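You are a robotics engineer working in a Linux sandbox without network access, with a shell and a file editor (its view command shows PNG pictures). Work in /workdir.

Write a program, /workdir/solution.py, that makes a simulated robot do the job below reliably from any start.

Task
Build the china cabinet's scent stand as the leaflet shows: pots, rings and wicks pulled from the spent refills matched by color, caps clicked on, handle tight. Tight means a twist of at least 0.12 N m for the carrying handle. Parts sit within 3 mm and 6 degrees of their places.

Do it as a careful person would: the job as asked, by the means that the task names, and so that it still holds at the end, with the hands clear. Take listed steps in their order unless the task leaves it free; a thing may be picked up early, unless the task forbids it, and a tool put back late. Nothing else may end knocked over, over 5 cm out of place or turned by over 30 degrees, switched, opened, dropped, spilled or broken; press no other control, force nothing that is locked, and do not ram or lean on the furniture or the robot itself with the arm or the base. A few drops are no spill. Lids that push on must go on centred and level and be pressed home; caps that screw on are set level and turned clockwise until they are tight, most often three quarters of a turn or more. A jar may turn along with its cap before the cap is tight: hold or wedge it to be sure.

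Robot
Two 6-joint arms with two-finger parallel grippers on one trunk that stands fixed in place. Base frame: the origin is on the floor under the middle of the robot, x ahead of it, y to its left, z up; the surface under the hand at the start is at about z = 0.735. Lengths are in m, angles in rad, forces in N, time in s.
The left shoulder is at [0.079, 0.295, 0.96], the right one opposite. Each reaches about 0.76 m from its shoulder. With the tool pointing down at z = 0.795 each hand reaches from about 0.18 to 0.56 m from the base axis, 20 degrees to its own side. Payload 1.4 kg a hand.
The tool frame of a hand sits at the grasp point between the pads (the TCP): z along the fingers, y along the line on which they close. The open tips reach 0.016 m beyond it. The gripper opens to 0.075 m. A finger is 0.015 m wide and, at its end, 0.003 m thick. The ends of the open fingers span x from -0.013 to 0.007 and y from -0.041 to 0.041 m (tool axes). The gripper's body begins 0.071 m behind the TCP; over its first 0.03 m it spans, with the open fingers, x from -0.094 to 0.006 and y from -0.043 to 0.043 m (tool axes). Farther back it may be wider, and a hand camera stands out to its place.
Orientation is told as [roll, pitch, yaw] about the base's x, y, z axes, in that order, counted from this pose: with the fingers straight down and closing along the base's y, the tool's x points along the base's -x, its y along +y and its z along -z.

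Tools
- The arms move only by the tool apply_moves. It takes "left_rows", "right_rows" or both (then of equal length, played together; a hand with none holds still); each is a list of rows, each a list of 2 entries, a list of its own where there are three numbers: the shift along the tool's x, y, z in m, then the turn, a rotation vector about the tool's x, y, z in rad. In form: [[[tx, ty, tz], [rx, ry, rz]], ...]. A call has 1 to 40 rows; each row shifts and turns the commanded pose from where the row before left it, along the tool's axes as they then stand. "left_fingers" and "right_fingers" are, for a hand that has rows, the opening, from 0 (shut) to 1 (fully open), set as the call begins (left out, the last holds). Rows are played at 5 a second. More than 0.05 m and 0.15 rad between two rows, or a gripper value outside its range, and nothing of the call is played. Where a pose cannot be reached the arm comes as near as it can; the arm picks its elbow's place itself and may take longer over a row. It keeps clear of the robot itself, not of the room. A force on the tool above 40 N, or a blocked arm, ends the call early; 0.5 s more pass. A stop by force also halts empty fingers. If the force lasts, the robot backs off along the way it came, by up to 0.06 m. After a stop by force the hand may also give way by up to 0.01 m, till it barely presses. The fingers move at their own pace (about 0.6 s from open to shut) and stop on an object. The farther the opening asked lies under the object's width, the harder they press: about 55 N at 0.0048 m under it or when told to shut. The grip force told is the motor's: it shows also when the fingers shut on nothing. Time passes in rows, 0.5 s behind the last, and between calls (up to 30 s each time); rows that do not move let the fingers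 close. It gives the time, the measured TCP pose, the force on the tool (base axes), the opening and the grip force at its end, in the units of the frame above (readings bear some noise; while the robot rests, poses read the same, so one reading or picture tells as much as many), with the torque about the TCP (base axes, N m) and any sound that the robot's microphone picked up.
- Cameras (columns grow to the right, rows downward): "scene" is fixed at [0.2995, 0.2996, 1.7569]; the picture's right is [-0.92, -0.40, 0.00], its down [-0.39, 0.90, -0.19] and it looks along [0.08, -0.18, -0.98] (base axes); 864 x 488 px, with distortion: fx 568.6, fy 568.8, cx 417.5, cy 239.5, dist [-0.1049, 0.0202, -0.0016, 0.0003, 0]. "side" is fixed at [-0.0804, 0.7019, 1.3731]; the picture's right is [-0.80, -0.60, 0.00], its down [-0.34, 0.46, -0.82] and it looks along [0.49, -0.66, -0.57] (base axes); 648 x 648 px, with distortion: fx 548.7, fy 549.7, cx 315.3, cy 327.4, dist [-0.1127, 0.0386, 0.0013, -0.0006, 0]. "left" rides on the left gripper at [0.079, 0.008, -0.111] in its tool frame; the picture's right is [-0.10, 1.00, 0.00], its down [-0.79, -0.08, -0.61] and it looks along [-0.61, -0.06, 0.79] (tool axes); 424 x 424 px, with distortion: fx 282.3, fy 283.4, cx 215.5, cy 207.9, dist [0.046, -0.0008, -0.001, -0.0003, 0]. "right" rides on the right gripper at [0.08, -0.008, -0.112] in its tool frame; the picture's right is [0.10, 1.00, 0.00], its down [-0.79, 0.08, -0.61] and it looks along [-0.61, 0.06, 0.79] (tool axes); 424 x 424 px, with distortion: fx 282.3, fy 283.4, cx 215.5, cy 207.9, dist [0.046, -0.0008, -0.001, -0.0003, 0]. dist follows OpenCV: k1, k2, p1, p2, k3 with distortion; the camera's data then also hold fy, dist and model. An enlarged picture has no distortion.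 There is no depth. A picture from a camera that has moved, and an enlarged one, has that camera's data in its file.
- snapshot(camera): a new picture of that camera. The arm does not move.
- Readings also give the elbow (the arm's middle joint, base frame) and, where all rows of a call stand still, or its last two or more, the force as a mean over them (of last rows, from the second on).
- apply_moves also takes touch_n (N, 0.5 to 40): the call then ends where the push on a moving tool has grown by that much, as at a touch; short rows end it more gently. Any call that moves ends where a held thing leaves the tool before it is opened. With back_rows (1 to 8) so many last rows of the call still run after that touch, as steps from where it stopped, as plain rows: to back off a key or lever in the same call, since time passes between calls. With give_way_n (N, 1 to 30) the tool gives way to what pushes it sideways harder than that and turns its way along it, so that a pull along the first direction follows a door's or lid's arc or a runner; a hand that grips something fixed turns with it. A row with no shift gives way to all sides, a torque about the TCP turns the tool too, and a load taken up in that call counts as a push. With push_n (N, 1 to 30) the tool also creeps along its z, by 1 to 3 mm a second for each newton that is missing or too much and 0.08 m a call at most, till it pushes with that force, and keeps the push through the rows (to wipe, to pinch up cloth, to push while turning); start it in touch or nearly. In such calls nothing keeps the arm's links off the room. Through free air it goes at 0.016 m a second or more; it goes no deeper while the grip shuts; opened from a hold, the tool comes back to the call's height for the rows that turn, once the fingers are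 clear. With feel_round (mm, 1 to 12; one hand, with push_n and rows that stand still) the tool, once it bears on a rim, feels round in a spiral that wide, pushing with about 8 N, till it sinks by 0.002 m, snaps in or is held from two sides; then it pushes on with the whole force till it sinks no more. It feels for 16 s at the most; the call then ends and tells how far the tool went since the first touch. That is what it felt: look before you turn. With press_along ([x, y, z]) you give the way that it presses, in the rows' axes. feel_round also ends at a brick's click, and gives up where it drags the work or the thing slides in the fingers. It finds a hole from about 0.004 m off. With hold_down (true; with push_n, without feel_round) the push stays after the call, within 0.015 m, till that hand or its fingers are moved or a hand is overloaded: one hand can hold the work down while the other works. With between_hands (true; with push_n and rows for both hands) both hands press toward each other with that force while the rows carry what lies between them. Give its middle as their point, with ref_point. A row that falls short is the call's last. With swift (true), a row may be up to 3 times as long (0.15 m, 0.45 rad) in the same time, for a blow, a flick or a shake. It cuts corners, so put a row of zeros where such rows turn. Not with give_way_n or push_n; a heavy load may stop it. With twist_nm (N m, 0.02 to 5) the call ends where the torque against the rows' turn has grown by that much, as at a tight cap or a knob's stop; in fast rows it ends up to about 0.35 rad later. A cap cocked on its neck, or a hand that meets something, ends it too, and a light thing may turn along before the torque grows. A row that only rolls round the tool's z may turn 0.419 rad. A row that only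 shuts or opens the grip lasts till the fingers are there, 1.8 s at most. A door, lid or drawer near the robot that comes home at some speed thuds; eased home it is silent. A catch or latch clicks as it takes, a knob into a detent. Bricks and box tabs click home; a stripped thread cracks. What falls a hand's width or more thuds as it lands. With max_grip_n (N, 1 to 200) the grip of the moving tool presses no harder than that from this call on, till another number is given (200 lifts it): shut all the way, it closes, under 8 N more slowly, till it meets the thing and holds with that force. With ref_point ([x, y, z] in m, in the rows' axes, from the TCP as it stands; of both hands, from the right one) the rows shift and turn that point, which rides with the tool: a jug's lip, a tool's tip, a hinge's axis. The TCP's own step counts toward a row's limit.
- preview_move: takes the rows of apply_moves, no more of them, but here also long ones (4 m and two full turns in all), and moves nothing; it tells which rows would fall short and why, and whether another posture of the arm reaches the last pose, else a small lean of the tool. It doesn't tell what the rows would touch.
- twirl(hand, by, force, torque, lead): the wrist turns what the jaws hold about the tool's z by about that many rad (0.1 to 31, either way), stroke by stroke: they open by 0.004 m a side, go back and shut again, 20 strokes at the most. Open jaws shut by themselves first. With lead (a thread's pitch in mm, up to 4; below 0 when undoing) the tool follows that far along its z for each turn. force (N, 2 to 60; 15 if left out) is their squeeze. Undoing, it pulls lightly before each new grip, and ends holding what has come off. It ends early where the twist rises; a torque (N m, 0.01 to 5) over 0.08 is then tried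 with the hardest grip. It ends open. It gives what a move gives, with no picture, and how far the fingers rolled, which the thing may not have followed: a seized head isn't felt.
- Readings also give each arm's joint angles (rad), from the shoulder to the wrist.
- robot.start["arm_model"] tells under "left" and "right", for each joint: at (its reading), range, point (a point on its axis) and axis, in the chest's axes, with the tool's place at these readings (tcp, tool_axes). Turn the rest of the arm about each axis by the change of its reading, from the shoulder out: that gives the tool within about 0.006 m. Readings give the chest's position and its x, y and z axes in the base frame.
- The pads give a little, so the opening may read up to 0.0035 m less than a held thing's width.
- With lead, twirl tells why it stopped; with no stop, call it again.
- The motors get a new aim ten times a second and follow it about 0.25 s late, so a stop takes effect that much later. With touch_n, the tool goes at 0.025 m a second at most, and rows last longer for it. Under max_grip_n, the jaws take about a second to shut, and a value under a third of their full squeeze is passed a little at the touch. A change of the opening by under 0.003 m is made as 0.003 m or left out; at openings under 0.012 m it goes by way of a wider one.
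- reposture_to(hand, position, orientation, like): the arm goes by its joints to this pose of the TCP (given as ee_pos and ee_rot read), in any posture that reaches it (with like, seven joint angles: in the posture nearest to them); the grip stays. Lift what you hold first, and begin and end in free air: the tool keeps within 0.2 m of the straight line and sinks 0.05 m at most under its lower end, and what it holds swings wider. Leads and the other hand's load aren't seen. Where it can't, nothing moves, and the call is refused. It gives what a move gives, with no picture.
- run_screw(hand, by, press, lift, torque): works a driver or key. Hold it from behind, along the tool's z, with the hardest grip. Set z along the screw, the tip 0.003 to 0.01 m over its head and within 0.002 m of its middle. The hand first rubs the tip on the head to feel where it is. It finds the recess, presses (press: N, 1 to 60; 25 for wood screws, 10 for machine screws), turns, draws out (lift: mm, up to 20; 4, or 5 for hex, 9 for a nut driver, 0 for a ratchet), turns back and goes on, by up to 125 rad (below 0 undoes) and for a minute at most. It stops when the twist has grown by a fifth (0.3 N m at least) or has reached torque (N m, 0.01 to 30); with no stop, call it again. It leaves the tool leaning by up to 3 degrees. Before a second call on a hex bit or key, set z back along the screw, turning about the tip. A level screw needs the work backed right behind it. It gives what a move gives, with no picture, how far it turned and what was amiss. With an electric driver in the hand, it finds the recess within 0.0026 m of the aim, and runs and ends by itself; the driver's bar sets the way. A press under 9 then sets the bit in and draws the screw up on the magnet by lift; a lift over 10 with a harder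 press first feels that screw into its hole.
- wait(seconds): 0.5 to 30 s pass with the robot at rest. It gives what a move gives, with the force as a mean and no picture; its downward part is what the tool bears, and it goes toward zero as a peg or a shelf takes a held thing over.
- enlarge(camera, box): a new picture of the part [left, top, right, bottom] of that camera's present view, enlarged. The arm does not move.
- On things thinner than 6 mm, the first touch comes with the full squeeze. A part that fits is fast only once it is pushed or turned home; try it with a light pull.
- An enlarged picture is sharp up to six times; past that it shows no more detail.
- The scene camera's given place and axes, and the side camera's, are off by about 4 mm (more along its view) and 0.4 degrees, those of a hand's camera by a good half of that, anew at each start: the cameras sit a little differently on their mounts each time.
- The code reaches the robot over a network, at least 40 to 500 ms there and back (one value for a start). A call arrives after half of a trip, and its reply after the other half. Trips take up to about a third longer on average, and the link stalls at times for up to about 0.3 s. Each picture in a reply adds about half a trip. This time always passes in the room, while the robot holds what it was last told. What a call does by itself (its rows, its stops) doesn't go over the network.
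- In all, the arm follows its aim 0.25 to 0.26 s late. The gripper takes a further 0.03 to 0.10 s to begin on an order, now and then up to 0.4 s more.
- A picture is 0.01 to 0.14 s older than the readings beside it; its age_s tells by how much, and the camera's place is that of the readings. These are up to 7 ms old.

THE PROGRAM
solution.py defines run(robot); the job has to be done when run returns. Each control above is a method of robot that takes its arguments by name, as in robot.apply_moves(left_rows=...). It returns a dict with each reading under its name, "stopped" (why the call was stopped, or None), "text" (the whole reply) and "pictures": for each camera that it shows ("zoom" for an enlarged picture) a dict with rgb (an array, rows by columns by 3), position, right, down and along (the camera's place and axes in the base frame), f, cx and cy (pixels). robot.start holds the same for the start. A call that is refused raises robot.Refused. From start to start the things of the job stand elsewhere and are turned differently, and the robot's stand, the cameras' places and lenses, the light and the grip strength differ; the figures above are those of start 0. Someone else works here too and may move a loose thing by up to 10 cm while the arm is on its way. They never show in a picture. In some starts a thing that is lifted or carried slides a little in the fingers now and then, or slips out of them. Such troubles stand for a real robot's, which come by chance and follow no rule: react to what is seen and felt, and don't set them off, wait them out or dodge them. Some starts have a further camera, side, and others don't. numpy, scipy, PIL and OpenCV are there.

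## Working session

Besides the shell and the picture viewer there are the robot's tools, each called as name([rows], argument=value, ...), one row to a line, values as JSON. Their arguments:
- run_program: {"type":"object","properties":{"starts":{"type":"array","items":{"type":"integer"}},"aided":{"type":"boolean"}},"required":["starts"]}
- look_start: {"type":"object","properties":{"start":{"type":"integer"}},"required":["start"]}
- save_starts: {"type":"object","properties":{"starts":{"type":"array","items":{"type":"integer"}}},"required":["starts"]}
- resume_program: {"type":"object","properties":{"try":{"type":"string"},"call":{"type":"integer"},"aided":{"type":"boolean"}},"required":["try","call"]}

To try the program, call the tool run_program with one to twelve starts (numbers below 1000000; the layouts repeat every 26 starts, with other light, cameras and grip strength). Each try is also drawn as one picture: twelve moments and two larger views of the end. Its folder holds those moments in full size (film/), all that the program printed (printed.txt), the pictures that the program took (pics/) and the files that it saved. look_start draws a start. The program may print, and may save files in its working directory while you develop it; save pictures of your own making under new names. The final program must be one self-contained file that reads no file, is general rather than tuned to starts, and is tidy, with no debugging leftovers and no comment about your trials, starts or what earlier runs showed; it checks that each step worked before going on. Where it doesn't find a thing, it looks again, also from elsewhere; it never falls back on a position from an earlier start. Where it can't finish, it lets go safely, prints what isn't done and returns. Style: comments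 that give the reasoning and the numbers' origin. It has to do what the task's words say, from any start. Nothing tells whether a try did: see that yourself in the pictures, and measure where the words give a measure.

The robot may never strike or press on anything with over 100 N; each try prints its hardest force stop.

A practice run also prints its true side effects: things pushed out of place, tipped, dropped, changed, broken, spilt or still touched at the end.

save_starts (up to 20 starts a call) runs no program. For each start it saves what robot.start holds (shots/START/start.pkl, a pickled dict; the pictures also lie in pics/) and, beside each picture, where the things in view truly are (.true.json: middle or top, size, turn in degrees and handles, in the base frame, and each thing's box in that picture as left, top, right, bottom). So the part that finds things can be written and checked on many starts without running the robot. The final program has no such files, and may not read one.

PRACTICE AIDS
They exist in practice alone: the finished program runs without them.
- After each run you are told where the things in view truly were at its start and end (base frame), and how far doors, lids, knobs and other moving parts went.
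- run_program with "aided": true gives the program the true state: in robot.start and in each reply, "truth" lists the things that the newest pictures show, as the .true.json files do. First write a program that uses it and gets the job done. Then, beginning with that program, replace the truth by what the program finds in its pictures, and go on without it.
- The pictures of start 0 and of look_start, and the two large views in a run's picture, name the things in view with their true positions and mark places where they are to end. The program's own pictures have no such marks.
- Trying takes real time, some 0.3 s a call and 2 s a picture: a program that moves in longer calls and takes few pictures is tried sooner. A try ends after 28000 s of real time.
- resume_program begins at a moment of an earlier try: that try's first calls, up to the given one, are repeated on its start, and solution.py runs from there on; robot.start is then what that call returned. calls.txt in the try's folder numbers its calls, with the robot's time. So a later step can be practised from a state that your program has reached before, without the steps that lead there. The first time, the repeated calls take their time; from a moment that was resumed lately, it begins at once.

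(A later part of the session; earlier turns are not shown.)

```bash
cd /workdir && sed -n 460,880p solution.py
```

```text
def stand_edges(eye):
    """Rings (outer wall, chamfer, inner wall) and the plate's far edges; origin on the plate.
    Each circle shows only where the eye's slope toward it lies between `low` and `high`."""
    out, e = [], spokes(40)
    for colour, corner in RING_CORNERS.items():
        for radius, z, sign, low, high in ((0.0245, RING_TOP, -1, -99, -0.05), (0.0245, 0, -1, 0.05, 99),
                                           (0.0198, 0, 1, -99, -0.05), (0.0214, RING_TOP, 1, 1.0, 99),
                                           (0.0198, 0.0053, 1, 0.05, 0.7)):
            points = np.r_[corner, 0] * RING_OUT + radius * e + z * UP
            facing = ((eye - points) * e).sum(1) / max(eye[2] - z, 0.005)
            out.append(edge_rows(points, cross(UP, e), e, sign * HUES[colour])[(facing > low) & (facing < high)])
    for e in spokes(4):
        if eye @ e < PLATE_HALF:
            along = cross(UP, e)
            out.append(edge_rows(PLATE_HALF * e + np.linspace(-0.068, 0.068, 30)[:, None] * along, along, e, -BRIGHTER))
    return np.vstack(out)


def stand_marks(eye):
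    return [(1, TINT[colour], np.r_[corner, 0] * RING_OUT + 0.0225 * spokes(8) + RING_TOP * UP)
            for colour, corner in RING_CORNERS.items()]


def border(*corners, spacing=0.012):
    """Straight edges from corner to corner."""
    corners = np.array(corners, float)
    return np.vstack([edge_rows(np.linspace(a, b, int(norm(b - a) / spacing) + 2)[1:-1], unit(b - a),
                                cross(b - a, UP), ANY) for a, b in zip(corners, corners[1:])])


def mat_edges(eye):
    corners = (1, 1), (-1, 1), (-1, -1), (1, -1), (1, 1)
    return border(*(np.r_[MAT_HALF * corner, 0] for corner in corners), spacing=0.025)


def mat_marks(eye):
    return [(1, None, mat_edges(eye))]


def leaflet_edges(eye):
    """Its lower half; the top is often out of the picture."""
    end = LEAFLET_HALF * EYE[1]
    return border(end + LEAFLET_RISE / 2, end, -end, LEAFLET_RISE / 2 - end)


def leaflet_marks(eye):
    """A white sheet with drawings on it, and none in front of its lower edge."""
    face = np.array([share * LEAFLET_RISE + [0, y, 0] for share in (0.12, 0.22, 0.32) for y in span(0.18, 0.03)])
    front = lattice([-0.012, -0.03], span(0.2, 0.03), [0])
    return [(6, None, leaflet_edges(eye)), (1, WHITE, face), (3, BUSY, face), (-1, WHITE, front), (-2, BUSY, front)]


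def finger_edges(eye):
    """Outline of the fully open fingers as the hand's camera sees it (tool frame, mm)."""
    inner = np.array([(-8.9, 37.6, 12), (-14.6, 37.3, 4), (-20.4, 37.3, -4), (-26.2, 37.45, -12)]) * MM
    outer = np.array([(6, 40.55, 12), (6, 41.6, 6), (6, 42.65, 0), (6, 47.3, -18), (6, 49.85, -24),
                      (6, 52.35, -30), (6, 54.9, -36), (6, 57.4, -42)]) * MM
    tip = np.array([(5.5, y, 15.4) for y in (38.3, 38.5, 38.7)]) * MM
    out = []
    for side in (-1, 1):
        for points, across in ((inner, -side * EYE[1]), (outer, side * EYE[1]), (tip, UP)):
            points = points * [1, side, 1]
            out.append(edge_rows(points, unit(np.gradient(points, axis=0)), across, BRIGHTER))
    return np.vstack(out)


SLOT_PITCH = 30 * DEG
OWN_SKIN = -0.25 * MM, 1.5 * MM  # margin and gap with which a surface does not hide the points on it
RIBS, HOOPS = "ribs", "hoops"  # zones with edges along the axis, and round it


class Solid:
    """A turned part, in mm: its profile as (radius, height) from its foot up; its visible circles
    as (radius, height, direction of the surface's normal in degrees above level); and what it
    looks like, as zones of (weight, map, from height, to height), with a fifth figure for a halo
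    that far beside it. `flanks` are zones that show only from the side; `slots` are edges in its wall."""

    def __init__(self, name, profile, circles=(), zones=(), slots=np.zeros((0, 12)), flanks=()):
        self.name, self.slots, self.flanks = name, slots, flanks
        self.r, self.z = np.array(profile, float).T * MM
        self.circles = [(r * MM, z * MM, a * DEG) for r, z, a in circles]
        self.zones, self.height, self.radius = zones, self.z[-1], self.r.max()
        # Points on its skin, about 5 mm apart, and their normals.
        knots = np.c_[np.r_[0, self.r, 0], np.r_[0, self.z, self.height]]
        length = np.r_[0, np.cumsum(norm(np.diff(knots, axis=0)))]
        skin, normals = [], []
        for at in (np.arange(int(length[-1] / 0.0045)) + 0.5) * length[-1] / int(length[-1] / 0.0045):
            i = np.searchsorted(length, at) - 1
            dr, dz = unit(knots[i + 1] - knots[i])
            r, z = knots[i] + (at - length[i]) * np.array([dr, dz])
            e = spokes(int(r * 1200) + 3)
            skin.append(r * e + z * UP)
            normals.append(dz * e - dr * UP)
        self.skin, self.normals = np.vstack(skin), np.vstack(normals)

    def distance(self, points):
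        z = points[:, 2]
        beside = np.maximum(norm(points[:, :2]) - np.interp(z, self.z, self.r), 0)
        return np.hypot(beside, z - np.clip(z, 0, self.height))

    def holds(self, points, margin=0.0):
        z = points[..., 2]
        return ((norm(points[..., :2]) < np.interp(z, self.z, self.r) + margin)
                & (z > self.z[0] - margin) & (z < self.height + margin))

    def hides(self, eye, points, margin=0.0, gap=0.0):
        """Which points the part hides from the eye (all in its own frame)."""
        ray = eye - points
        length, middle = norm(ray), UP * (self.z[0] + self.height) / 2
        nearest = ((middle - points) * ray).sum(1) / length
        size = np.hypot(self.radius, self.height - middle[2]) + margin
        ahead = np.clip(nearest[:, None] + size * np.linspace(-1, 1, 48), gap, length[:, None])
        return self.holds(points[:, None] + unit(ray)[:, None] * ahead[..., None], margin).any(1)

    def shows(self, eye, points):
        """Which points on its own skin the eye sees."""
        return ~self.hides(eye, points, *OWN_SKIN)

    def outline(self, eye, spacing=2 * MM):
        """The two grazing lines of each conical stretch."""
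        out, far, toward = [], max(norm(eye[:2]), 1e-6), np.arctan2(eye[1], eye[0])
        for r0, z0, r1, z1 in zip(self.r, self.z, self.r[1:], self.z[1:]):
            length = np.hypot(r1 - r0, z1 - z0)
            slope = (r1 - r0) / max(z1 - z0, 1e-6)
            cosine = (r0 + slope * (eye[2] - z0)) / far
            if abs(cosine) < 1 and length > 0.6 * spacing:
                n = int(round(length / spacing))
                share = (np.arange(n)[:, None] + 0.5) / n
                for e in (heading(toward + np.arccos(cosine)), heading(toward - np.arccos(cosine))):
                    a, b = r0 * e + z0 * UP, r1 * e + z1 * UP
                    out.append(edge_rows(a + share * (b - a), unit(b - a), e - slope * UP, ANY))
        return out

    def edges(self, eye):
        out = self.outline(eye)
        for r, z, tilt in self.circles:
            e = spokes(max(12, int(r * 2500)))
            points = r * e + z * UP
            facing = (unit(eye - points) * (e * np.cos(tilt) + UP * np.sin(tilt))).sum(1) > 0.1
            out.append(edge_rows(points, cross(UP, e), e, ANY)[facing])
        edges = np.vstack(out + [np.zeros((0, 12))])
        return edges[self.shows(eye, edges[:, :3])]

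    def close_edges(self, eye):
        """From close by there are also the slots, and the outline where it runs round the axis."""
        e, out = spokes(48), []
        slopes = unit(np.c_[np.diff(self.z), -np.diff(self.r)])
        for r, z, below, above in zip(self.r[1:], self.z[1:], slopes, slopes[1:]):
            sight = eye - r * e - z * UP
            sight = np.c_[(sight * e).sum(1), sight[:, 2]]
            if below[1] < above[1] < 0.9:
                out.append(edge_rows(r * e + z * UP, cross(UP, e), e, ANY)[(sight @ below) * (sight @ above) < 0])
        edges = np.vstack(out + [np.zeros((0, 12))])
        facing = (unit(eye - self.slots[:, :3]) * cross(self.slots[:, 3:6], self.slots[:, 6:9])).sum(1) > 0.12
        return np.vstack([self.edges(eye), edges[self.shows(eye, edges[:, :3])], self.slots[facing]])

    def coloured(self, eye):
        """What shows of the zone that has the part's hue, be it only a sliver."""
        heights = [zone[2:] for zone in self.zones if zone[1] == TINTED] + [(0, 0)]
        skin = self.skin[(self.skin[:, 2] > heights[0][0] * MM) & (self.skin[:, 2] < heights[0][1] * MM)]
        return skin[self.shows(eye, skin)]

    def marks(self, eye):
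        facing = (unit(eye - self.skin) * self.normals).sum(1) > 0.3
        facing[facing] = self.shows(eye, self.skin[facing])
        around = unit(cross(UP, self.skin))
        groups, sideways = [(3, None, self.edges(eye))], abs(unit(eye)[2]) < 0.7
        for weight, layer, low, high, *beside in (*self.zones, *self.flanks * int(sideways)):
            zone = (self.skin[:, 2] >= low * MM) & (self.skin[:, 2] <= high * MM)
            if beside:
                halo = (self.skin + beside[0] * MM * self.normals)[zone][::3]
                groups.append((weight, layer, halo[~self.hides(eye, 2 * halo - eye, 0.7 * beside[0] * MM)]))
                continue
            zone &= facing
            points, rising = self.skin[zone], cross(self.normals[zone], around[zone])
            if layer in (RIBS, HOOPS):
                lines = (rising, around[zone]) if layer == RIBS else (around[zone], rising)
                layer, points = None, edge_rows(points, *lines, ANY)
            groups.append((weight, layer, points))
        return groups

    def close_marks(self, eye):
        """From close by, against any background, only edges and hue can be trusted."""
        return [(3, None, self.close_edges(eye))] + [group for group in self.marks(eye) if group[1] == TINTED]


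def cap_slots():
    """Three staggered rows of 12, each half as wide as their pitch; (radius, height) of both ends in mm."""
    out, rows = [], [((15.75, 10.65), (15.75, 17.55)), ((15.75, 19.6), (15.55, 26.5)), ((15.3, 28.55), (13.45, 34.5))]
    for row, (low, high) in enumerate(rows):
        for first in (np.arange(12) + row / 2) * SLOT_PITCH:
            corners = np.array([r * heading(first + share * SLOT_PITCH) + z * UP
                                for (r, z), share in ((low, 0), (low, 0.5), (high, 0.5), (high, 0))]) * MM
            normal = unit(cross(corners[1] - corners[0], corners[3] - corners[0]))
            for a, b in zip(corners, np.roll(corners, -1, 0)):
                out.append(edge_rows(a + np.outer((0.3, 0.7), b - a), unit(b - a), cross(normal, unit(b - a)), ANY))
    return np.vstack(out)


POT = Solid("pot", [(19, 0), (19, 8), (20.2, 12), (21.3, 17), (21.6, 27), (21.4, 36), (20.5, 42.2), (17.1, 51.3),
             (12.45, 51.31), (12.45, 60.3)],
            [(19, 0, 0), (19, 8.1, 0), (20.5, 42.2, 0), (17.1, 51.3, 60), (12.45, 51.3, 40), (12.45, 60.3, 90),
             (7.5, 60.3, 90)], [(1, TINTED, 9, 41), (2, WHITE, 43, 61), (-1, BUSY, 43, 52)])
FLASK = [(18.5, 0), (20.7, 3), (20.7, 30), (19.3, 36), (16, 41), (12, 45), (9.6, 49), (9.6, 61)]
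FLASK_ZONES = [(1, GLASS, 0, 45), (-1, WHITE, 0, 45), (1, WHITE, 60.9, 61.1)]
BOTTLE = Solid("empty refill", FLASK, [(9.6, 61, 90), (3.7, 61, 90)], FLASK_ZONES)
REFILL = Solid("refill", FLASK + [(3.5, 61.01), (3.5, 85)], [(9.6, 61, 90), (3.5, 85, 90)],
               FLASK_ZONES + [(2, TINTED, 63, 86)])
WICK = Solid("wick", [(3.5, 0), (3.5, 80)], [(3.5, 80, 90), (3.5, 0, 0)], [(2, TINTED, 57, 81), (1, WHITE, 0, 53)])
STUD = Solid("stud", [(11.5, 0), (11.5, 2), (2.5, 2.01), (2.5, 15)])
# The chrome parts mirror the room: they are bright and busy, and the ground beside them is calm.
CAP = Solid("cap", [(16.4, 0), (16.4, 2), (15.7, 4), (15.6, 24), (15.2, 28.5), (13.4, 34.5), (10.1, 38.5), (6, 41.2),
                    (1, 42)], [(16.4, 0, 0), (13.85, 0, -90)],
            [(3, BUSY, 0, 42), (1.5, WHITE, 0, 42), (2, RIBS, 11, 35), (-1, HOOPS, 3, 9), (1, HOOPS, 36, 41),
             (-2, BUSY, 0, 42, 8), (2, DARK, 0, 42, 5)], cap_slots())
HANDLE = Solid("handle", [(11, 0), (11, 2.5), (8.5, 8), (7, 13), (5.5, 25), (4.2, 45), (5, 60), (5.9, 86), (4, 92.5),
                          (6.5, 98), (13, 104), (14.3, 108), (14.3, 120), (12, 125), (6.5, 129), (1, 130)],
               [(11, 0, 0)], [(3, BUSY, 112, 130), (4, WHITE, 112, 130), (1, RIBS, 118, 128), (-2, BUSY, 0, 130, 8),
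                              (-2, DARK, 100, 130, 5)],
               # Standing, its stem mirrors the mat and all but vanishes; lying, it mirrors the ceiling.
               flanks=[(4, WHITE, 0, 50), (2, WHITE, 50, 90), (3, RIBS, 10, 90)])


# ------------------------------------------------------------------ clearances
# The room is a cloud of surface points; a hand is a few convex pieces.

BEVELS = unit([d for d in np.ndindex(3, 3, 3) if d != (1, 1, 1)] - np.ones(3))


class Convex:
    """The hull of corners given in mm, as a set of bounding planes."""

    def __init__(self, corners):
        self.corners = np.array(corners, float) * MM
        facets = np.unique(ConvexHull(self.corners).equations[:, :3].round(3), axis=0)
        self.normals = np.vstack([unit(facets), BEVELS])
        self.extent = (self.corners @ self.normals.T).max(0)
        # Points on its skin, about 1 cm apart, for when it is the obstacle.
        grid = np.stack(np.meshgrid(*[np.linspace(a, b, int((b - a) / 0.01) + 2) for a, b in
                                      zip(self.corners.min(0), self.corners.max(0))]), -1).reshape(-1, 3)
        self.skin = np.vstack([self.corners, grid[np.abs(self.distance(grid) + 0.002) < 0.005]])

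    def distance(self, points):
        """Never more than the true distance; negative inside."""
        return (points @ self.normals.T - self.extent).max(-1)

    def hides(self, eye, points, margin):
        """Which lines from the eye to the points pass through it."""
        slope, room = (points - eye) @ self.normals.T + 1e-12, self.extent + margin - self.normals @ eye
        cut = room / slope
        return np.where(slope < 0, cut, 0).max(1) < np.minimum(np.where(slope > 0, cut, 1).min(1), 1)


def block(xs, ys, zs):
    return [(x, y, z) for x in xs for y in ys for z in zs]


def drum(x, radius, zs):
    return [(x + radius * e[0], radius * e[1], z) for e in spokes(8) for z in zs]


# Tool frame, mm, from the gripper's given sizes and from pictures of it. A finger's y counts outward from its pad.
FINGER = [Convex(block((-6, 6.5), (0, 3.5), [16]) + block((-26, 6.5), (0, 8), [-12])),
          Convex(block((-26, 6.5), (0, 8), [-12]) + block((-50, 6.5), (0, 20), [-42])),
          Convex(block((-50, 6.5), (0, 20), [-42]) + block((-88, 6.5), (0, 27), (-58, -71)))]
HOUSING = [Convex(block((-94, 6.5), (-46, 46), (-68, -88))),
           Convex(drum(-44, 33, (-88, -198)) + block([-90], (-20, 20), (-88, -112))),
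           Convex(block((-15, 80), (-12, 12), (-119, -132))),
           Convex(block((73, 101), (-20, 20), (-105, -136)))]
FINGER_CORNERS = np.unique(np.vstack([c.corners for c in FINGER]), axis=0)
HOUSING_CORNERS = np.vstack([c.corners for c in HOUSING])
LINK_RADIUS = 0.042
DECK = Convex(block((-150, 165), (-435, 435), (700, 828)))  # the robot's own, triangulated in two cameras


def whole_hand(finger, housing, opening):
    finger = finger + [0, opening / 2, 0]
    return np.vstack([finger, finger * [1, -1, 1], housing])


def finger_gaps(points, opening):
    """Distances from points in the tool frame to the fingers."""
    folded = np.c_[points[:, 0], np.abs(points[:, 1]) - opening / 2, points[:, 2]]
    return np.concatenate([c.distance(folded) for c in FINGER])


def link_points(base, q):
    """Points along the upper arm, the forearm, the wrist and the wrist's motor."""
    _, points, axes = forward(base, q)
    knots = np.vstack([points[1:5], points[4] - 0.065 * axes[4]])
    return np.vstack([np.linspace(a, b, n) for a, b, n in zip(knots, knots[1:], (8, 8, 3, 3))])


class Thing:
    """A part; its frame has its origin at the foot and z along its axis."""

    def __init__(self, solid, pose, colour=None):
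        self.solid, self.pose, self.colour = solid, pose, colour
        self.home, self.away = None, False  # where a refill has to stand again, and whether it was taken from there
        self.perched = False  # on the stand, but not home

    def __str__(self):
        return f"{self.colour or ''} {self.solid.name}".strip()

    @property
    def middle(self):
        return self.pose(UP * self.solid.height / 2)

    @property
    def upright(self):
        return self.pose.z[2] > 0.9

    def looks(self, any_way):
        """What to look for, as (solid, upright). Caps roll about; the rest stands unless it has fallen."""
        may_lie = any_way or self.solid is CAP or self.away or self.pose and not self.upright
        return [(self.solid, True)] * (self.solid is not WICK) + [(self.solid, False)] * bool(may_lie)

    def found_at(self, pose):
        """A spin about its own axis can't be seen; as long as the thing stands, it is taken to last."""
        if self.pose and self.upright and pose.z[2] > 0.9:
            pose = Pose(pose.p, swing(self.pose.z, pose.z) @ self.pose.R)
        self.pose = pose
        if self.upright and not self.away:
            self.home = Pose(pose.p, swing(pose.z, UP) @ pose.R)


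class Room:
    """What is known of the table and of how far the work has got."""

    def __init__(self):
        self.stand = self.mat = self.leaflet = None
        self.loose, self.built = [], []  # things on the table, and on the stand
        self.turns, self.tight = 0.0, False  # of the handle
        self.shunned = []  # poses of the tool that have led to a setback
        self.refuted = []  # things as they were thought to be, where a close look has not found them so
        # Things whose place is not known; at first, all that the leaflet lists.
        self.missing = [Thing(solid, None, colour) for solid in (POT, REFILL) for colour in HUES]
        self.missing += [Thing(solid, None) for solid in (CAP, CAP, CAP, CAP, HANDLE)]

    @property
    def things(self):
        return self.loose + self.built

    def placed(self, solid, colour=None):
        return next((t for t in self.built if t.solid is solid and t.colour == colour), None)

    def move_stand(self, pose):
        for thing in self.built:
            thing.pose = pose @ self.stand.inv() @ thing.pose
        self.stand = pose

    def doubt(self, solid, pose):
        """What is taken off the score of a match that has been refuted. Rival readings of
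        one object, such as a cap standing or lying, score within about 0.05 of each other."""
        return 0.06 * sum(t.solid is solid and norm(t.middle - pose(UP * solid.height / 2)) < 0.02
                          and angle_between(t.pose.z, pose.z) < 30 * DEG for t in self.refuted)

    def ring(self, colour):
        return self.stand @ Pose(np.r_[RING_CORNERS[colour], 0] * RING_OUT)

    def ground(self, points, margin=0.0):
        """Height of the table, the mat or the rings under the points."""
        def over(pose, half):
            return (np.abs(pose.inv()(points)[..., :2]) < half + margin).all(-1)

        return np.where(over(self.stand, PLATE_HALF), PLATE_Z + RING_TOP,
                        np.where(over(self.mat, MAT_HALF), MAT_Z, TABLE_Z))


class Space:
    """What one arm has to keep clear of."""

    FAR = 0.03  # gaps are not told apart beyond this

    def __init__(self, room, arm, without=(), other=True):
        self.room, self.arm = room, arm
        cloud = [t.pose(t.solid.skin) for t in room.things if t not in without]
        cloud += [room.stand(STUD.skin)] + ([room.leaflet(LEAFLET_SKIN)] if room.leaflet else [])
        self.cloud = np.vstack(cloud + ([arm.other.skin()] if other else []))

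    def gap(self, q, tool, opening, load=None, grazing=1):
        """The least distance from the arm, and from a load (solid, pose in the tool), to anything.
        The fingers' height over the ground counts `grazing` times."""
        local = tool.inv()(self.cloud)
        near = local[(np.abs(local - [0, 0, -0.09]) < [0.135, opening / 2 + 0.075, 0.135]).all(1)]
        corners = tool(whole_hand(FINGER_CORNERS, HOUSING_CORNERS, opening))
        links = link_points(self.arm.base, q)
        own, links = np.vstack([links[:8], self.arm.base - np.outer((0.04, 0.08, 0.12), UP)]), links[5:]
        high = self.cloud[self.cloud[:, 2] > links[:, 2].min() - LINK_RADIUS - self.FAR]
        gaps = [finger_gaps(near, opening)] + [c.distance(near) for c in HOUSING]
        heights = corners[:, 2] - self.room.ground(corners, 0.005)
        heights[:2 * len(FINGER_CORNERS)] *= grazing
        gaps += [heights, DECK.distance(corners), cdist(corners, own) - LINK_RADIUS,
                 cdist(links, high) - LINK_RADIUS, links[:, 2] - PLATE_Z - LINK_RADIUS]
        if load:
            solid, held = load
            skin = (tool @ held)(solid.skin[::3])
            gaps += [solid.distance(held.inv()(local)), skin[:, 2] - self.room.ground(skin, 0.005), DECK.distance(skin)]
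        return min(g.min(initial=self.FAR) for g in gaps)

    def blindness(self, tool, point):
        """The cost of something in the hand camera's line of sight to a point; none from 15 mm beside it."""
        eye = (tool @ self.arm.camera).p
        ahead, cloud = unit(point - eye), self.cloud - eye
        between = cloud[(cloud @ ahead > 0) & (cloud @ ahead < norm(point - eye) - 0.015)]
        return 4 * ramp(norm(cross(between, ahead)).min(initial=self.FAR), 0.015, 0.003)

    def route(self, start, goal, opening, load):
        """A clear way between two postures, as joint angles close together: the straight one,
        else one that swings up or in at either end. None if there is none."""
        def gap(q):
            return self.gap(q, self.arm.true_at(q), opening, load)

        ends = [min(gap(q) - MM, 0.02) for q in (start, goal)]
        chance = np.random.default_rng(0)
        for draw in range(150):  # ever wider detours, up to 0.45 rad of the shoulder
            size = min(0.12 * draw, 0.45)
            detour = size * (np.array([0, -0.9, 0.3, 0.2, 0, 0])
                             + chance.normal(size=(2, 6)) * min(draw / 12, 1) * [0.5, 0.5, 0.8, 0.8, 0.4, 0.4])
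```

```bash
cd /workdir && sed -n 880,1290p solution.py
```

```text
                             + chance.normal(size=(2, 6)) * min(draw / 12, 1) * [0.5, 0.5, 0.8, 0.8, 0.4, 0.4])
            knots = np.clip([start, start + detour[0], goal + detour[1], goal], Q_LOW, Q_HIGH)
            knots[0] = start
            for _ in range(2):  # cut the corners, as the arm will
                inner = np.stack([0.8 * knots[:-1] + 0.2 * knots[1:], 0.2 * knots[:-1] + 0.8 * knots[1:]], 1)
                knots = np.vstack([start, inner.reshape(-1, 6), goal])
            travelled = np.r_[0, np.cumsum(np.abs(np.diff(knots, axis=0)) @ JOINT_SWEEP + 1e-9)]
            at = np.linspace(0, travelled[-1], int(travelled[-1] / 0.02) + 2)
            way = np.stack([np.interp(at, travelled, column) for column in knots.T], 1)
            # The gap asked for grows from what the ends have to 2 cm; at need 1 cm will do.
            wanted = np.minimum(ends[0] + 0.12 * at, ends[1] + 0.12 * at[::-1]).clip(max=0.02 if draw < 80 else 0.01)
            if all(gap(way[i]) >= wanted[i] for i in chance.permutation(len(way))):
                return way
        return None


# ------------------------------------------------------------------- the arms

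FULL_OPENING = 0.075
# What the readings miss, as 16 numbers: six joint offsets, the sag of four joints (rad per
# N m of their load), a shift of the whole arm, and a turn of the camera on its mount. Their
# spreads add up to the 2 to 6 degrees that the hand is told to be off; each picture narrows them.
ERROR_MEAN = np.r_[np.zeros(6), 0.0005, 0.003, 0.002, 0.0005, np.zeros(6)]
ERROR_SPREAD = np.r_[np.array([1, 1, 1.2, 2.5, 2.5, 3]) * DEG, 0.0007, 0.0012, 0.002, 0.0015,
                     [8 * MM] * 3, [0.25 * DEG] * 3]
UNEXPLAINED = spreads(0.7 * MM, 0.15 * DEG)  # what that model leaves over
LINK_WEIGHTS = np.array([15, 10, 5, 4, 7.0])  # N; rough ones do, the sag figures take up their scale
STIFFNESS = np.array([80, 80, 80, 10, 10, 10.0])  # N m per rad: a joint's torque over its lag behind the command


class Trouble(Exception):
    """A step did not go as planned."""


def ask(robot, control, **arguments):
    try:
        return getattr(robot, control)(**arguments)
    except robot.Refused as refusal:
        raise Trouble(f"{control} was refused: {refusal}") from refusal


def picture(robot, camera, box=None, pose=None):
    """A new view of a camera, enlarged to the box if there is one."""
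    if box is None:
        return View(ask(robot, "snapshot", camera=camera)["pictures"][camera], pose)
    return View(ask(robot, "enlarge", camera=camera, box=box)["pictures"]["zoom"], pose)


class Arm:
    """One arm: its readings, where it truly is, and its moves. Poses are true ones unless
    they are called `read` or `aim` (the commanded pose)."""

    def __init__(self, robot, name):
        self.robot, self.name, self.other = robot, name, None
        self.side = 1 if name == "left" else -1
        self.base = np.array(robot.start["arm_model"][name]["point"][0]) * [1, 1, 0] + robot.start["chest position"]
        # Out to its own side: clear of the other arm and of the scene camera's view.
        self.rest = np.array([1.0 * self.side, -0.25, 2.1, 1.2, 0, 0])
        self.errors, self.covariance = ERROR_MEAN.copy(), np.diag(ERROR_SPREAD ** 2)
        self.local = np.zeros(6)  # what the last picture showed beyond those errors
        self.thing = self.held = self.errand = None  # what it holds, that thing's pose in the tool, and what for
        self.setbacks = 0  # since it took that thing
        self.heard = ""  # sounds during its own moves
        self.grey = None  # the mat as its camera shows it
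        self.take(robot.start)
        self.aim = self.read
        self.wide = View(robot.start["pictures"][name])
        self.mount = self.read.inv() @ self.wide.pose

    def take(self, reply):
        name, sign = self.name, -self.side
        self.read = Pose(reply[name + "_ee_pos"],
                         Rotation.from_euler("xyz", reply[name + "_ee_rot"]).as_matrix() @ FINGERS_DOWN)
        j = reply[name + "_joint angles"]  # seven are told, of which the third never moves
        self.q = np.array([sign * j[0], j[1], j[3], j[4], sign * (j[5] - np.pi / 2), sign * j[6]])
        self.width = reply[name + "_width"]

    def call(self, control, **arguments):
        reply = ask(self.robot, control, **arguments)
        self.take(reply)
        self.other.take(reply)
        self.heard += " ".join(line for line in reply["text"].splitlines() if line.startswith("heard"))
        return reply

    # ---- where the hand truly is

    def loads(self, q):
        """The torque of the arm's weight on each joint."""
        tool, points, axes = forward(self.base, q)
        centres = np.vstack([(points[1:4] + points[2:5]) / 2, points[4], points[4] + 0.07 * tool.z])
        beyond = np.triu(np.ones((4, 5))) * LINK_WEIGHTS
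        moments = beyond @ centres - beyond.sum(1)[:, None] * points[1:5]
        return (cross(moments, -UP) * axes[1:5]).sum(1)

    def joint_errors(self, q):
        return self.errors[:6] + np.r_[0, self.errors[6:10] * self.loads(q), 0]

    def true_at(self, q):
        return forward(self.base + self.errors[10:13], q + self.joint_errors(q))[0]

    @property
    def modelled(self):
        return self.read.moved(self.true_at(self.q).since(forward(self.base, self.q)[0]), self.read.p)

    @property
    def pose(self):
        pose = self.modelled
        return pose.moved(self.local, pose.p)

    @property
    def camera(self):
        """The camera in the tool frame."""
        return Pose(R=turn(self.errors[13:])) @ self.mount

    @property
    def load(self):
        return self.thing and (self.thing.solid, self.held)

    @property
    def parked(self):
        return np.abs(self.q - self.rest)[:3].max() < 0.15

    @property
    def lost(self):
        return self.thing is not None and self.width < 0.002

    def joints_for(self, target, reserve=0.0):
        """Joint readings at which the hand truly is at the target, or None."""
        q = inverse(self.base + self.errors[10:13], target)
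        if q[2] < FOREARM_BEND + 1.01 * LEAST_BEND or (q < Q_LOW - 0.2).any() or (q > Q_HIGH + 0.2).any():
            return None
        q = q - self.joint_errors(q)
        return q if (q >= Q_LOW + reserve).all() and (q <= Q_HIGH - reserve).all() else None

    def skin(self):
        """Points on the arm and its load."""
        tool = self.pose
        hand = whole_hand(*(np.vstack([c.skin for c in part]) for part in (FINGER, HOUSING)), self.width)
        links = (link_points(self.base, self.q)[:, None] + LINK_RADIUS * BEVELS).reshape(-1, 3)
        return np.vstack([tool(hand), links] + ([(tool @ self.held)(self.thing.solid.skin)] if self.thing else []))

    def look(self, points=None):
        """A picture of the hand's camera, enlarged round the points if there are any."""
        pose = self.pose @ self.camera
        box = None if points is None else self.wide.placed(pose).box_round(points)
        return picture(self.robot, self.name, box, pose)

    def hides(self, view, points, margin=MM):
        """Which points this hand hides in a view."""
        to_tool = self.pose.inv()
        eye, points = to_tool(view.pose.p), to_tool(points)
        hidden = [c.hides(eye, points, margin) for c in HOUSING[:2]]
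        for side in (-1, 1):
            mirror, pad = np.array([1, side, 1]), np.array([0, self.width / 2, 0])
            hidden += [c.hides(eye * mirror - pad, points * mirror - pad, margin) for c in FINGER]
        return np.any(hidden, 0)

    def find_fingers(self, views):
        """Corrects the camera's place on the hand. In the mean of several pictures the room
        blurs away and the open fingers stay sharp."""
        mean = self.wide.placed(self.mount)
        mean.smooth = np.mean([v.smooth for v in views], 0)
        fit = Fit(mean, finger_edges, Pose(), spreads(6 * MM, 0.23 * DEG), (12, 8, 5, 3, 2))
        if fit.share > 0.6:
            self.mount = self.mount + -fit.twist[:3]

    def locate(self, view, model, pose, shown=None, start=None):
        """Finds the hand from a picture of a model whose pose is known, learns from that,
        and returns the view with its camera put right (None if the model wasn't seen)."""
        tool, joints = self.modelled, jacobian(self.base, self.q)
        J = np.hstack([joints, joints[:, 1:5] * self.loads(self.q), np.eye(6)[:, :3], np.vstack([0 * EYE, tool.R])])
        view = view.placed(tool @ self.camera)
        prior = J @ self.covariance @ J.T + UNEXPLAINED
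        attempt = partial(Fit, view, model, pose, prior, pivot=tool.p, shown=shown, start=start and start(view, tool.p))
        fit = attempt((6, 4, 3, 2))
        if fit.share < 0.55 or start:
            fit = max(fit, attempt((12, 8, 5, 3, 2, 2)), key=lambda fit: fit.share)
        if fit.hits < 30 or fit.share < 0.35:
            return None
        # The model seeming to move one way is the hand having moved the other way. A Kalman step learns from it.
        true = pose @ fit.pose.inv() @ tool
        gain = self.covariance @ J.T @ np.linalg.inv(prior)
        self.errors = self.errors + gain @ true.since(tool)
        self.covariance = self.covariance - gain @ (prior - fit.covariance) @ gain.T
        camera = true @ tool.inv() @ view.pose
        self.local = (camera @ self.camera.inv()).since(self.modelled)
        return view.placed(camera)

    # ---- moves

    def play(self, aims, opening=None, **options):
        """Plays commanded poses as rows, as far as the joints go."""
        aims = [forward(self.base, np.clip(inverse(self.base, aim), Q_LOW - 0.05, Q_HIGH + 0.05))[0] for aim in aims]
        if opening is not None:
            options[self.name + "_fingers"] = float(np.clip(opening / FULL_OPENING, 0, 1))
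        for first in range(0, len(aims), 40):
            poses = [self.aim] + aims[first:first + 40]
            steps = [a.inv() @ b for a, b in zip(poses, poses[1:])]
            rows = [[step.p.tolist(), turn_of(step.R).tolist()] for step in steps]
            reply = self.call("apply_moves", **{self.name + "_rows": rows}, **options)
            self.aim = poses[-1]
            if reply["stopped"] or "out of reach" in reply["text"]:
                self.aim = self.read
                raise Trouble(f"the {self.name} arm stopped: {reply['stopped'] or 'out of reach'}")
            for arm in (self, self.other):
                if arm.lost:
                    raise Trouble(f"the {arm.thing} has slipped from the {arm.name} hand")

    def line(self, aim, step=0.02):
        """Commanded poses from the present one straight to `aim`, eased at both ends."""
        twist = aim.since(self.aim)
        n = int(np.ceil(max(norm(twist[:3]) / step, norm(twist[3:]) / min(8 * step, 0.09), 1e-6)))
        shares = (1 - np.cos(np.pi * np.arange(1, n + 1) / n)) / 2
        return [self.aim.moved(twist * s, self.aim.p) for s in shares]

    def follow(self, way, pace=1.0):
        """Runs along joint angles at up to 0.2 m/s and 0.65 rad/s."""
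        poses = [forward(self.base, q)[0] for q in way]
        steps = np.array([b.since(a) for a, b in zip(poses, poses[1:])])
        rows = np.r_[0, np.cumsum(np.maximum(norm(steps[:, :3]) / 0.04, norm(steps[:, 3:]) / 0.13) / pace + 1e-9)]
        n = int(rows[-1]) + 4
        speeds = np.minimum(np.minimum(np.arange(n) + 1, n - np.arange(n)), 4.0)
        at = np.cumsum(speeds) / speeds.sum() * rows[-1]
        way = np.stack([np.interp(at, rows, column) for column in np.transpose(way)], 1)
        # The command stands a little off the readings; that offset fades along the way.
        offset = self.aim.since(poses[0])
        aims = [forward(self.base, q)[0] for q in way]
        self.play([aim.moved(offset * (1 - (i + 1) / n), aim.p) for i, aim in enumerate(aims)])
        self.local = np.zeros(6)

    def go(self, target, step=0.02):
        """Moves the command by as much as the hand is away from the target."""
        self.play(self.line(self.aim.moved(target.since(self.pose), self.aim.p), step))

    def shift(self, vector, step=0.02):
        self.play(self.line(self.aim + vector, step))

    def settle(self, target, within=0.6 * MM, point=ZERO, tries=6):
        """In free air: nudges the command until a point of the tool is at its target.
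        Friction leaves about 1 mm after each move, so this may take a few."""
        for _ in range(tries):
            now = self.pose
            miss, twist = target(point) - now(point), target.since(now)[3:]
            if norm(miss * [1, 1, 0.4]) < within and norm(twist) < 0.8 * DEG:
                break
            self.play(self.line(self.aim.moved(np.r_[0.75 * miss, 0.7 * twist], self.aim(point)), 0.004))

    def grip(self, opening):
        self.play([self.aim], opening)

    def straining(self, rest, force, point):
        """The command under which the soft joints, kept at `rest`, push a point of the tool
        with just this force. Merely aiming deeper would also push sideways and twist."""
        torques = jacobian(self.base, self.q).T @ np.r_[force, cross(self.read.R @ point, force)]
        strained = forward(self.base, self.q + torques / STIFFNESS)[0]
        return rest.moved(strained.since(forward(self.base, self.q)[0]), rest.p)


# ---------------------------------------------------------------------- sight

AREA = np.array([[0.17, -0.55], [0.97, 0.65]])  # the part of the table that is searched
REACH = 0.76  # of an arm from its shoulder, as given
YAWS = np.arange(0, 360, 15) * DEG
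ON_GROUND = spreads([0.01, 0.01, 1e-5], [1e-5, 1e-5, 0.1])
# The height on a part's axis of what catches the eye (mouth, collar, knob, colour), standing and lying.
EYE_CATCHERS = {POT: (0.06, 0.025), REFILL: (0.061, 0.066), BOTTLE: (0.061, 0.055), HANDLE: (0.12, 0.114),
                CAP: (0.035, 0.021), WICK: (0.08, 0.068)}
LIKELY = 0.58  # parts rate 0.65 to 0.95 from above, other things up to 0.6
Match = namedtuple("Match", "merit score pose look spot")  # the merit is the score less any doubt


def from_above(view, closer=()):
    """A view redrawn at 1 mm a pixel as if its camera looked straight down; the enlarged
    pictures in `closer` add detail. Each has its own exposure, which is evened out."""
    eye, size = view.pose.p, np.round((AREA[1] - AREA[0]) / MM).astype(int)
    grid = lattice(*(AREA[1, i] - np.arange(size[i]) * MM for i in (0, 1)), [MAT_Z]).reshape(*size, 3)
    coarse, seen = view.sample(view.pixel(grid), view.rgb), view.inside(grid, 1)
    rgb = np.where(seen[..., None], coarse, np.median(view.rgb, (0, 1)).astype(np.uint8))
    for tile in closer:
        within = tile.inside(grid, 1) & seen
        fine = tile.sample(tile.pixel(grid), tile.rgb)[within]
        rgb[within] = np.clip(fine * (coarse[within].mean(0) / fine.mean(0)), 0, 255)
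    cy, cx = (AREA[1] - eye[:2]) / MM
    f = (eye[2] - MAT_Z) / MM
    return View(dict(rgb=rgb, position=eye, right=-EYE[1], down=-EYE[0], along=-UP, f=f, cx=cx, cy=cy))


def grey_of(view, points):
    """The median colour at points of which most are on the bare mat."""
    return np.median(view.sample(view.pixel(points[view.inside(points)])[None])[0], 0)


def lying(solid, point, yaw, at):
    """The pose of a part on its side, with height `at` of its axis over a point on the ground."""
    R = turn(UP * yaw) @ turn([0, np.pi / 2, 0])
    return Pose(point + UP * solid.radius - R[:, 2] * at, R)


def ring_shift(view, stand, pivot):
    """First guess for a hand not yet calibrated: the turn about the camera that best lays
    the rings of the model on their colours. 40 px are 8 degrees."""
    shifts = lattice(span(40, 2.0), span(40, 2.0))
    blurred, score = cv2.GaussianBlur(view.smooth, (0, 0), 2.5), 0
    for colour, corner in RING_CORNERS.items():
        hue = np.clip(blurred @ HUES[colour].astype(np.float32), 0, 40)
        for radius, sign in ((0.022, 1), (0.010, -1)):
            uv = view.pixel(stand(np.r_[corner, 0] * RING_OUT + radius * spokes(16) + 0.005 * UP))
            score = score + sign * view.sample(uv[None] + shifts[:, None], hue).sum(1)
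    rotation = cross(unit(stand.p - view.pose.p), view.ray(view.pixel(stand.p) + shifts[np.argmax(score)]))
    return np.r_[cross(rotation, pivot - view.pose.p), rotation]


class Eyes:
    """Finds the things in the room, and the hands among them."""

    def __init__(self, robot, room, arms):
        self.robot, self.room, self.arms = robot, room, arms
        self.latest = None  # the clues of the last close look

    # ---- the whole table

    def overview(self):
        """The scene camera's view from above, made of enlarged tiles of about 1 mm a pixel that overlap by 6 %."""
        wide = picture(self.robot, "scene")
        uv = wide.pixel(lattice(*(np.arange(*AREA[:, i], 0.02) for i in (0, 1)), [MAT_Z]))
        limit = np.array([wide.width, wide.height])
        tile = limit * min(1, 1.1 * wide.f[0] * MM / wide.depth(UP * MAT_Z + [0.45, 0, 0]))
        low, high = np.maximum(uv.min(0), 0), np.minimum(uv.max(0), limit)
        counts = np.ceil((high - low - 0.06 * tile) / (0.94 * tile)).astype(int)
        corners = lattice(*(np.linspace(low[i], high[i] - tile[i], counts[i]) for i in (0, 1))).clip(0, limit - tile)
        corners = [c for c in corners if ((uv > c) & (uv < c + tile)).all(1).mean() > 0.03]
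        tiles = [picture(self.robot, "scene", [int(v) for v in (*c, *(c + tile))]) for c in corners]
        return from_above(wide, tiles)

    def find_fixtures(self, top):
        """The stand by its four rings, the mat round it, and the leaflet behind."""
        room = self.room
        clues = Clues(top, grey_of(top, lattice(np.arange(0.28, 0.58, 0.01), span(0.33, 0.01), [MAT_Z])), 4)

        def find(what, marks, edges, middle, yaws, half):
            shifts = lattice(span(half[0], 0.006), span(half[1], 0.006), [0])
            score, pose = clues.search(marks, [Pose(middle).spun(yaw) for yaw in yaws * DEG], shifts)
            fit = Fit(top, edges, pose, ON_GROUND, (6, 4, 3, 2))
            if score < 0.45 or fit.share < 0.35:
                raise Trouble(f"the {what} is not to be seen")
            return fit.pose

        # The stand is sought wherever both hands can work on it, the leaflet on the table beyond that.
        room.stand = find("stand", stand_marks, stand_edges, [0.45, 0, PLATE_Z], np.arange(0, 360, 6), (0.2, 0.3))
        room.mat = find("mat", mat_marks, mat_edges, flat(room.stand.p) + UP * MAT_Z, span(10, 1), (0.1, 0.2))
        room.leaflet = find("leaflet", leaflet_marks, leaflet_edges, [0.74, 0, TABLE_Z], span(40, 2), (0.18, 0.35))

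    def mat_grey(self, view):
        """The median colour of the mat; most of it is bare."""
        return grey_of(view, self.room.mat(lattice(span(0.14, 0.01), span(0.38, 0.01), [0])))

    def known(self, plate):
        """Clouds of points on all that is no missing part; of the stand, the plate or only the stud."""
        room, end, rise = self.room, 1.05 * LEAFLET_HALF * EYE[1], 1.4 * LEAFLET_RISE  # with its title and its prop
        return [room.stand(lattice(*[[-PLATE_HALF, PLATE_HALF]] * 2, [0]) if plate else STUD.skin),
                room.leaflet([end - 0.005 * EYE[0], -end - 0.005 * EYE[0], rise + end, rise - end]),
                *(t.pose(t.solid.skin) for t in room.things)]

    def spots(self, clues):
        """Pixels that catch the eye, on the table and within the arms' reach."""
        catchy, spots = np.maximum(blur(clues.maps[BUSY], 6), 0.6 * blur(clues.maps[TINTED], 2.5)), []
        while catchy.max() > 0.45:
            v, u = np.unravel_index(catchy.argmax(), catchy.shape)
            cv2.circle(catchy, (int(u), int(v)), 22, 0, -1)
            spots.append((u, v))
        points = [clues.view.on_plane(uv, MAT_Z) for uv in spots]
        return [uv for uv, point in zip(spots, points) if self.room.mat.inv()(point)[0] > TABLE_EDGE
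                and any(norm(flat(point - arm.base)) < REACH for arm in self.arms)]

    def match(self, clues, solid, uv, upright):
        """How well a standing or lying part explains a spot."""
        def best(poses, reach):
            shifts, matches = lattice(span(reach, 0.002), span(reach, 0.002), [0]), []
            for score, pose in (clues.search(solid.marks, [pose], shifts) for pose in poses):
                score *= clues.view.inside(pose(solid.skin)).mean()
                matches.append(Match(score - self.room.doubt(solid, pose), score, pose, (solid, upright), uv))
            return max(matches, key=lambda match: match.merit)

        at = EYE_CATCHERS[solid][not upright]
        point = clues.view.on_plane(uv, MAT_Z + (at if upright else solid.radius))
        point[2] = min(self.room.ground(point, 4 * MM), PLATE_Z + RING_TOP * (not upright))
        match = best([Pose(point)] if upright else [lying(solid, point, yaw, at) for yaw in YAWS], 0.012)
        if not upright and solid.height > 0.07:  # a long part needs finer turns
            turns = np.outer(span(10 * DEG, 2 * DEG), np.r_[ZERO, UP])
            match = best([match.pose.moved(twist, match.pose(UP * at)) for twist in turns], 0.008)
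        return match

    def find_parts(self, top, on_stand=False):
        """Looks for what is missing. Look-alikes are sought together, the easiest first, and
        then shared out by shape, by hue, and by where each was last."""
        room = self.room
        clues = Clues(top, self.mat_grey(top), 1)
        spots = self.spots(clues)
        for kinds in ([POT], [REFILL, BOTTLE], [CAP, HANDLE], list(EYE_CATCHERS)):
            any_way = WICK in kinds  # the last round is for all that is still missing, however it lies
            wanted = [t for t in room.missing if t.solid in kinds]
            # Where something else stood that no hand has touched, that is what stands there.
            others = [t.pose(t.solid.skin) for t in room.missing if t.solid not in kinds and t.pose and not t.away]
            plate = not on_stand and not any(t.away for t in wanted)  # what was carried may have fallen on it
            known = [top.outline(cloud) for cloud in self.known(plate) + others]
            looks = {t: t.looks(any_way) for t in wanted}
            matches = []
            for uv in spots:
                for solid, upright in product(kinds, (True, False)):
                    if any((solid, upright) in looks[t] for t in wanted) and not within(known, uv):
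                        # A lying cap passes for a standing one, too; that saves trying every turn at every spot.
```

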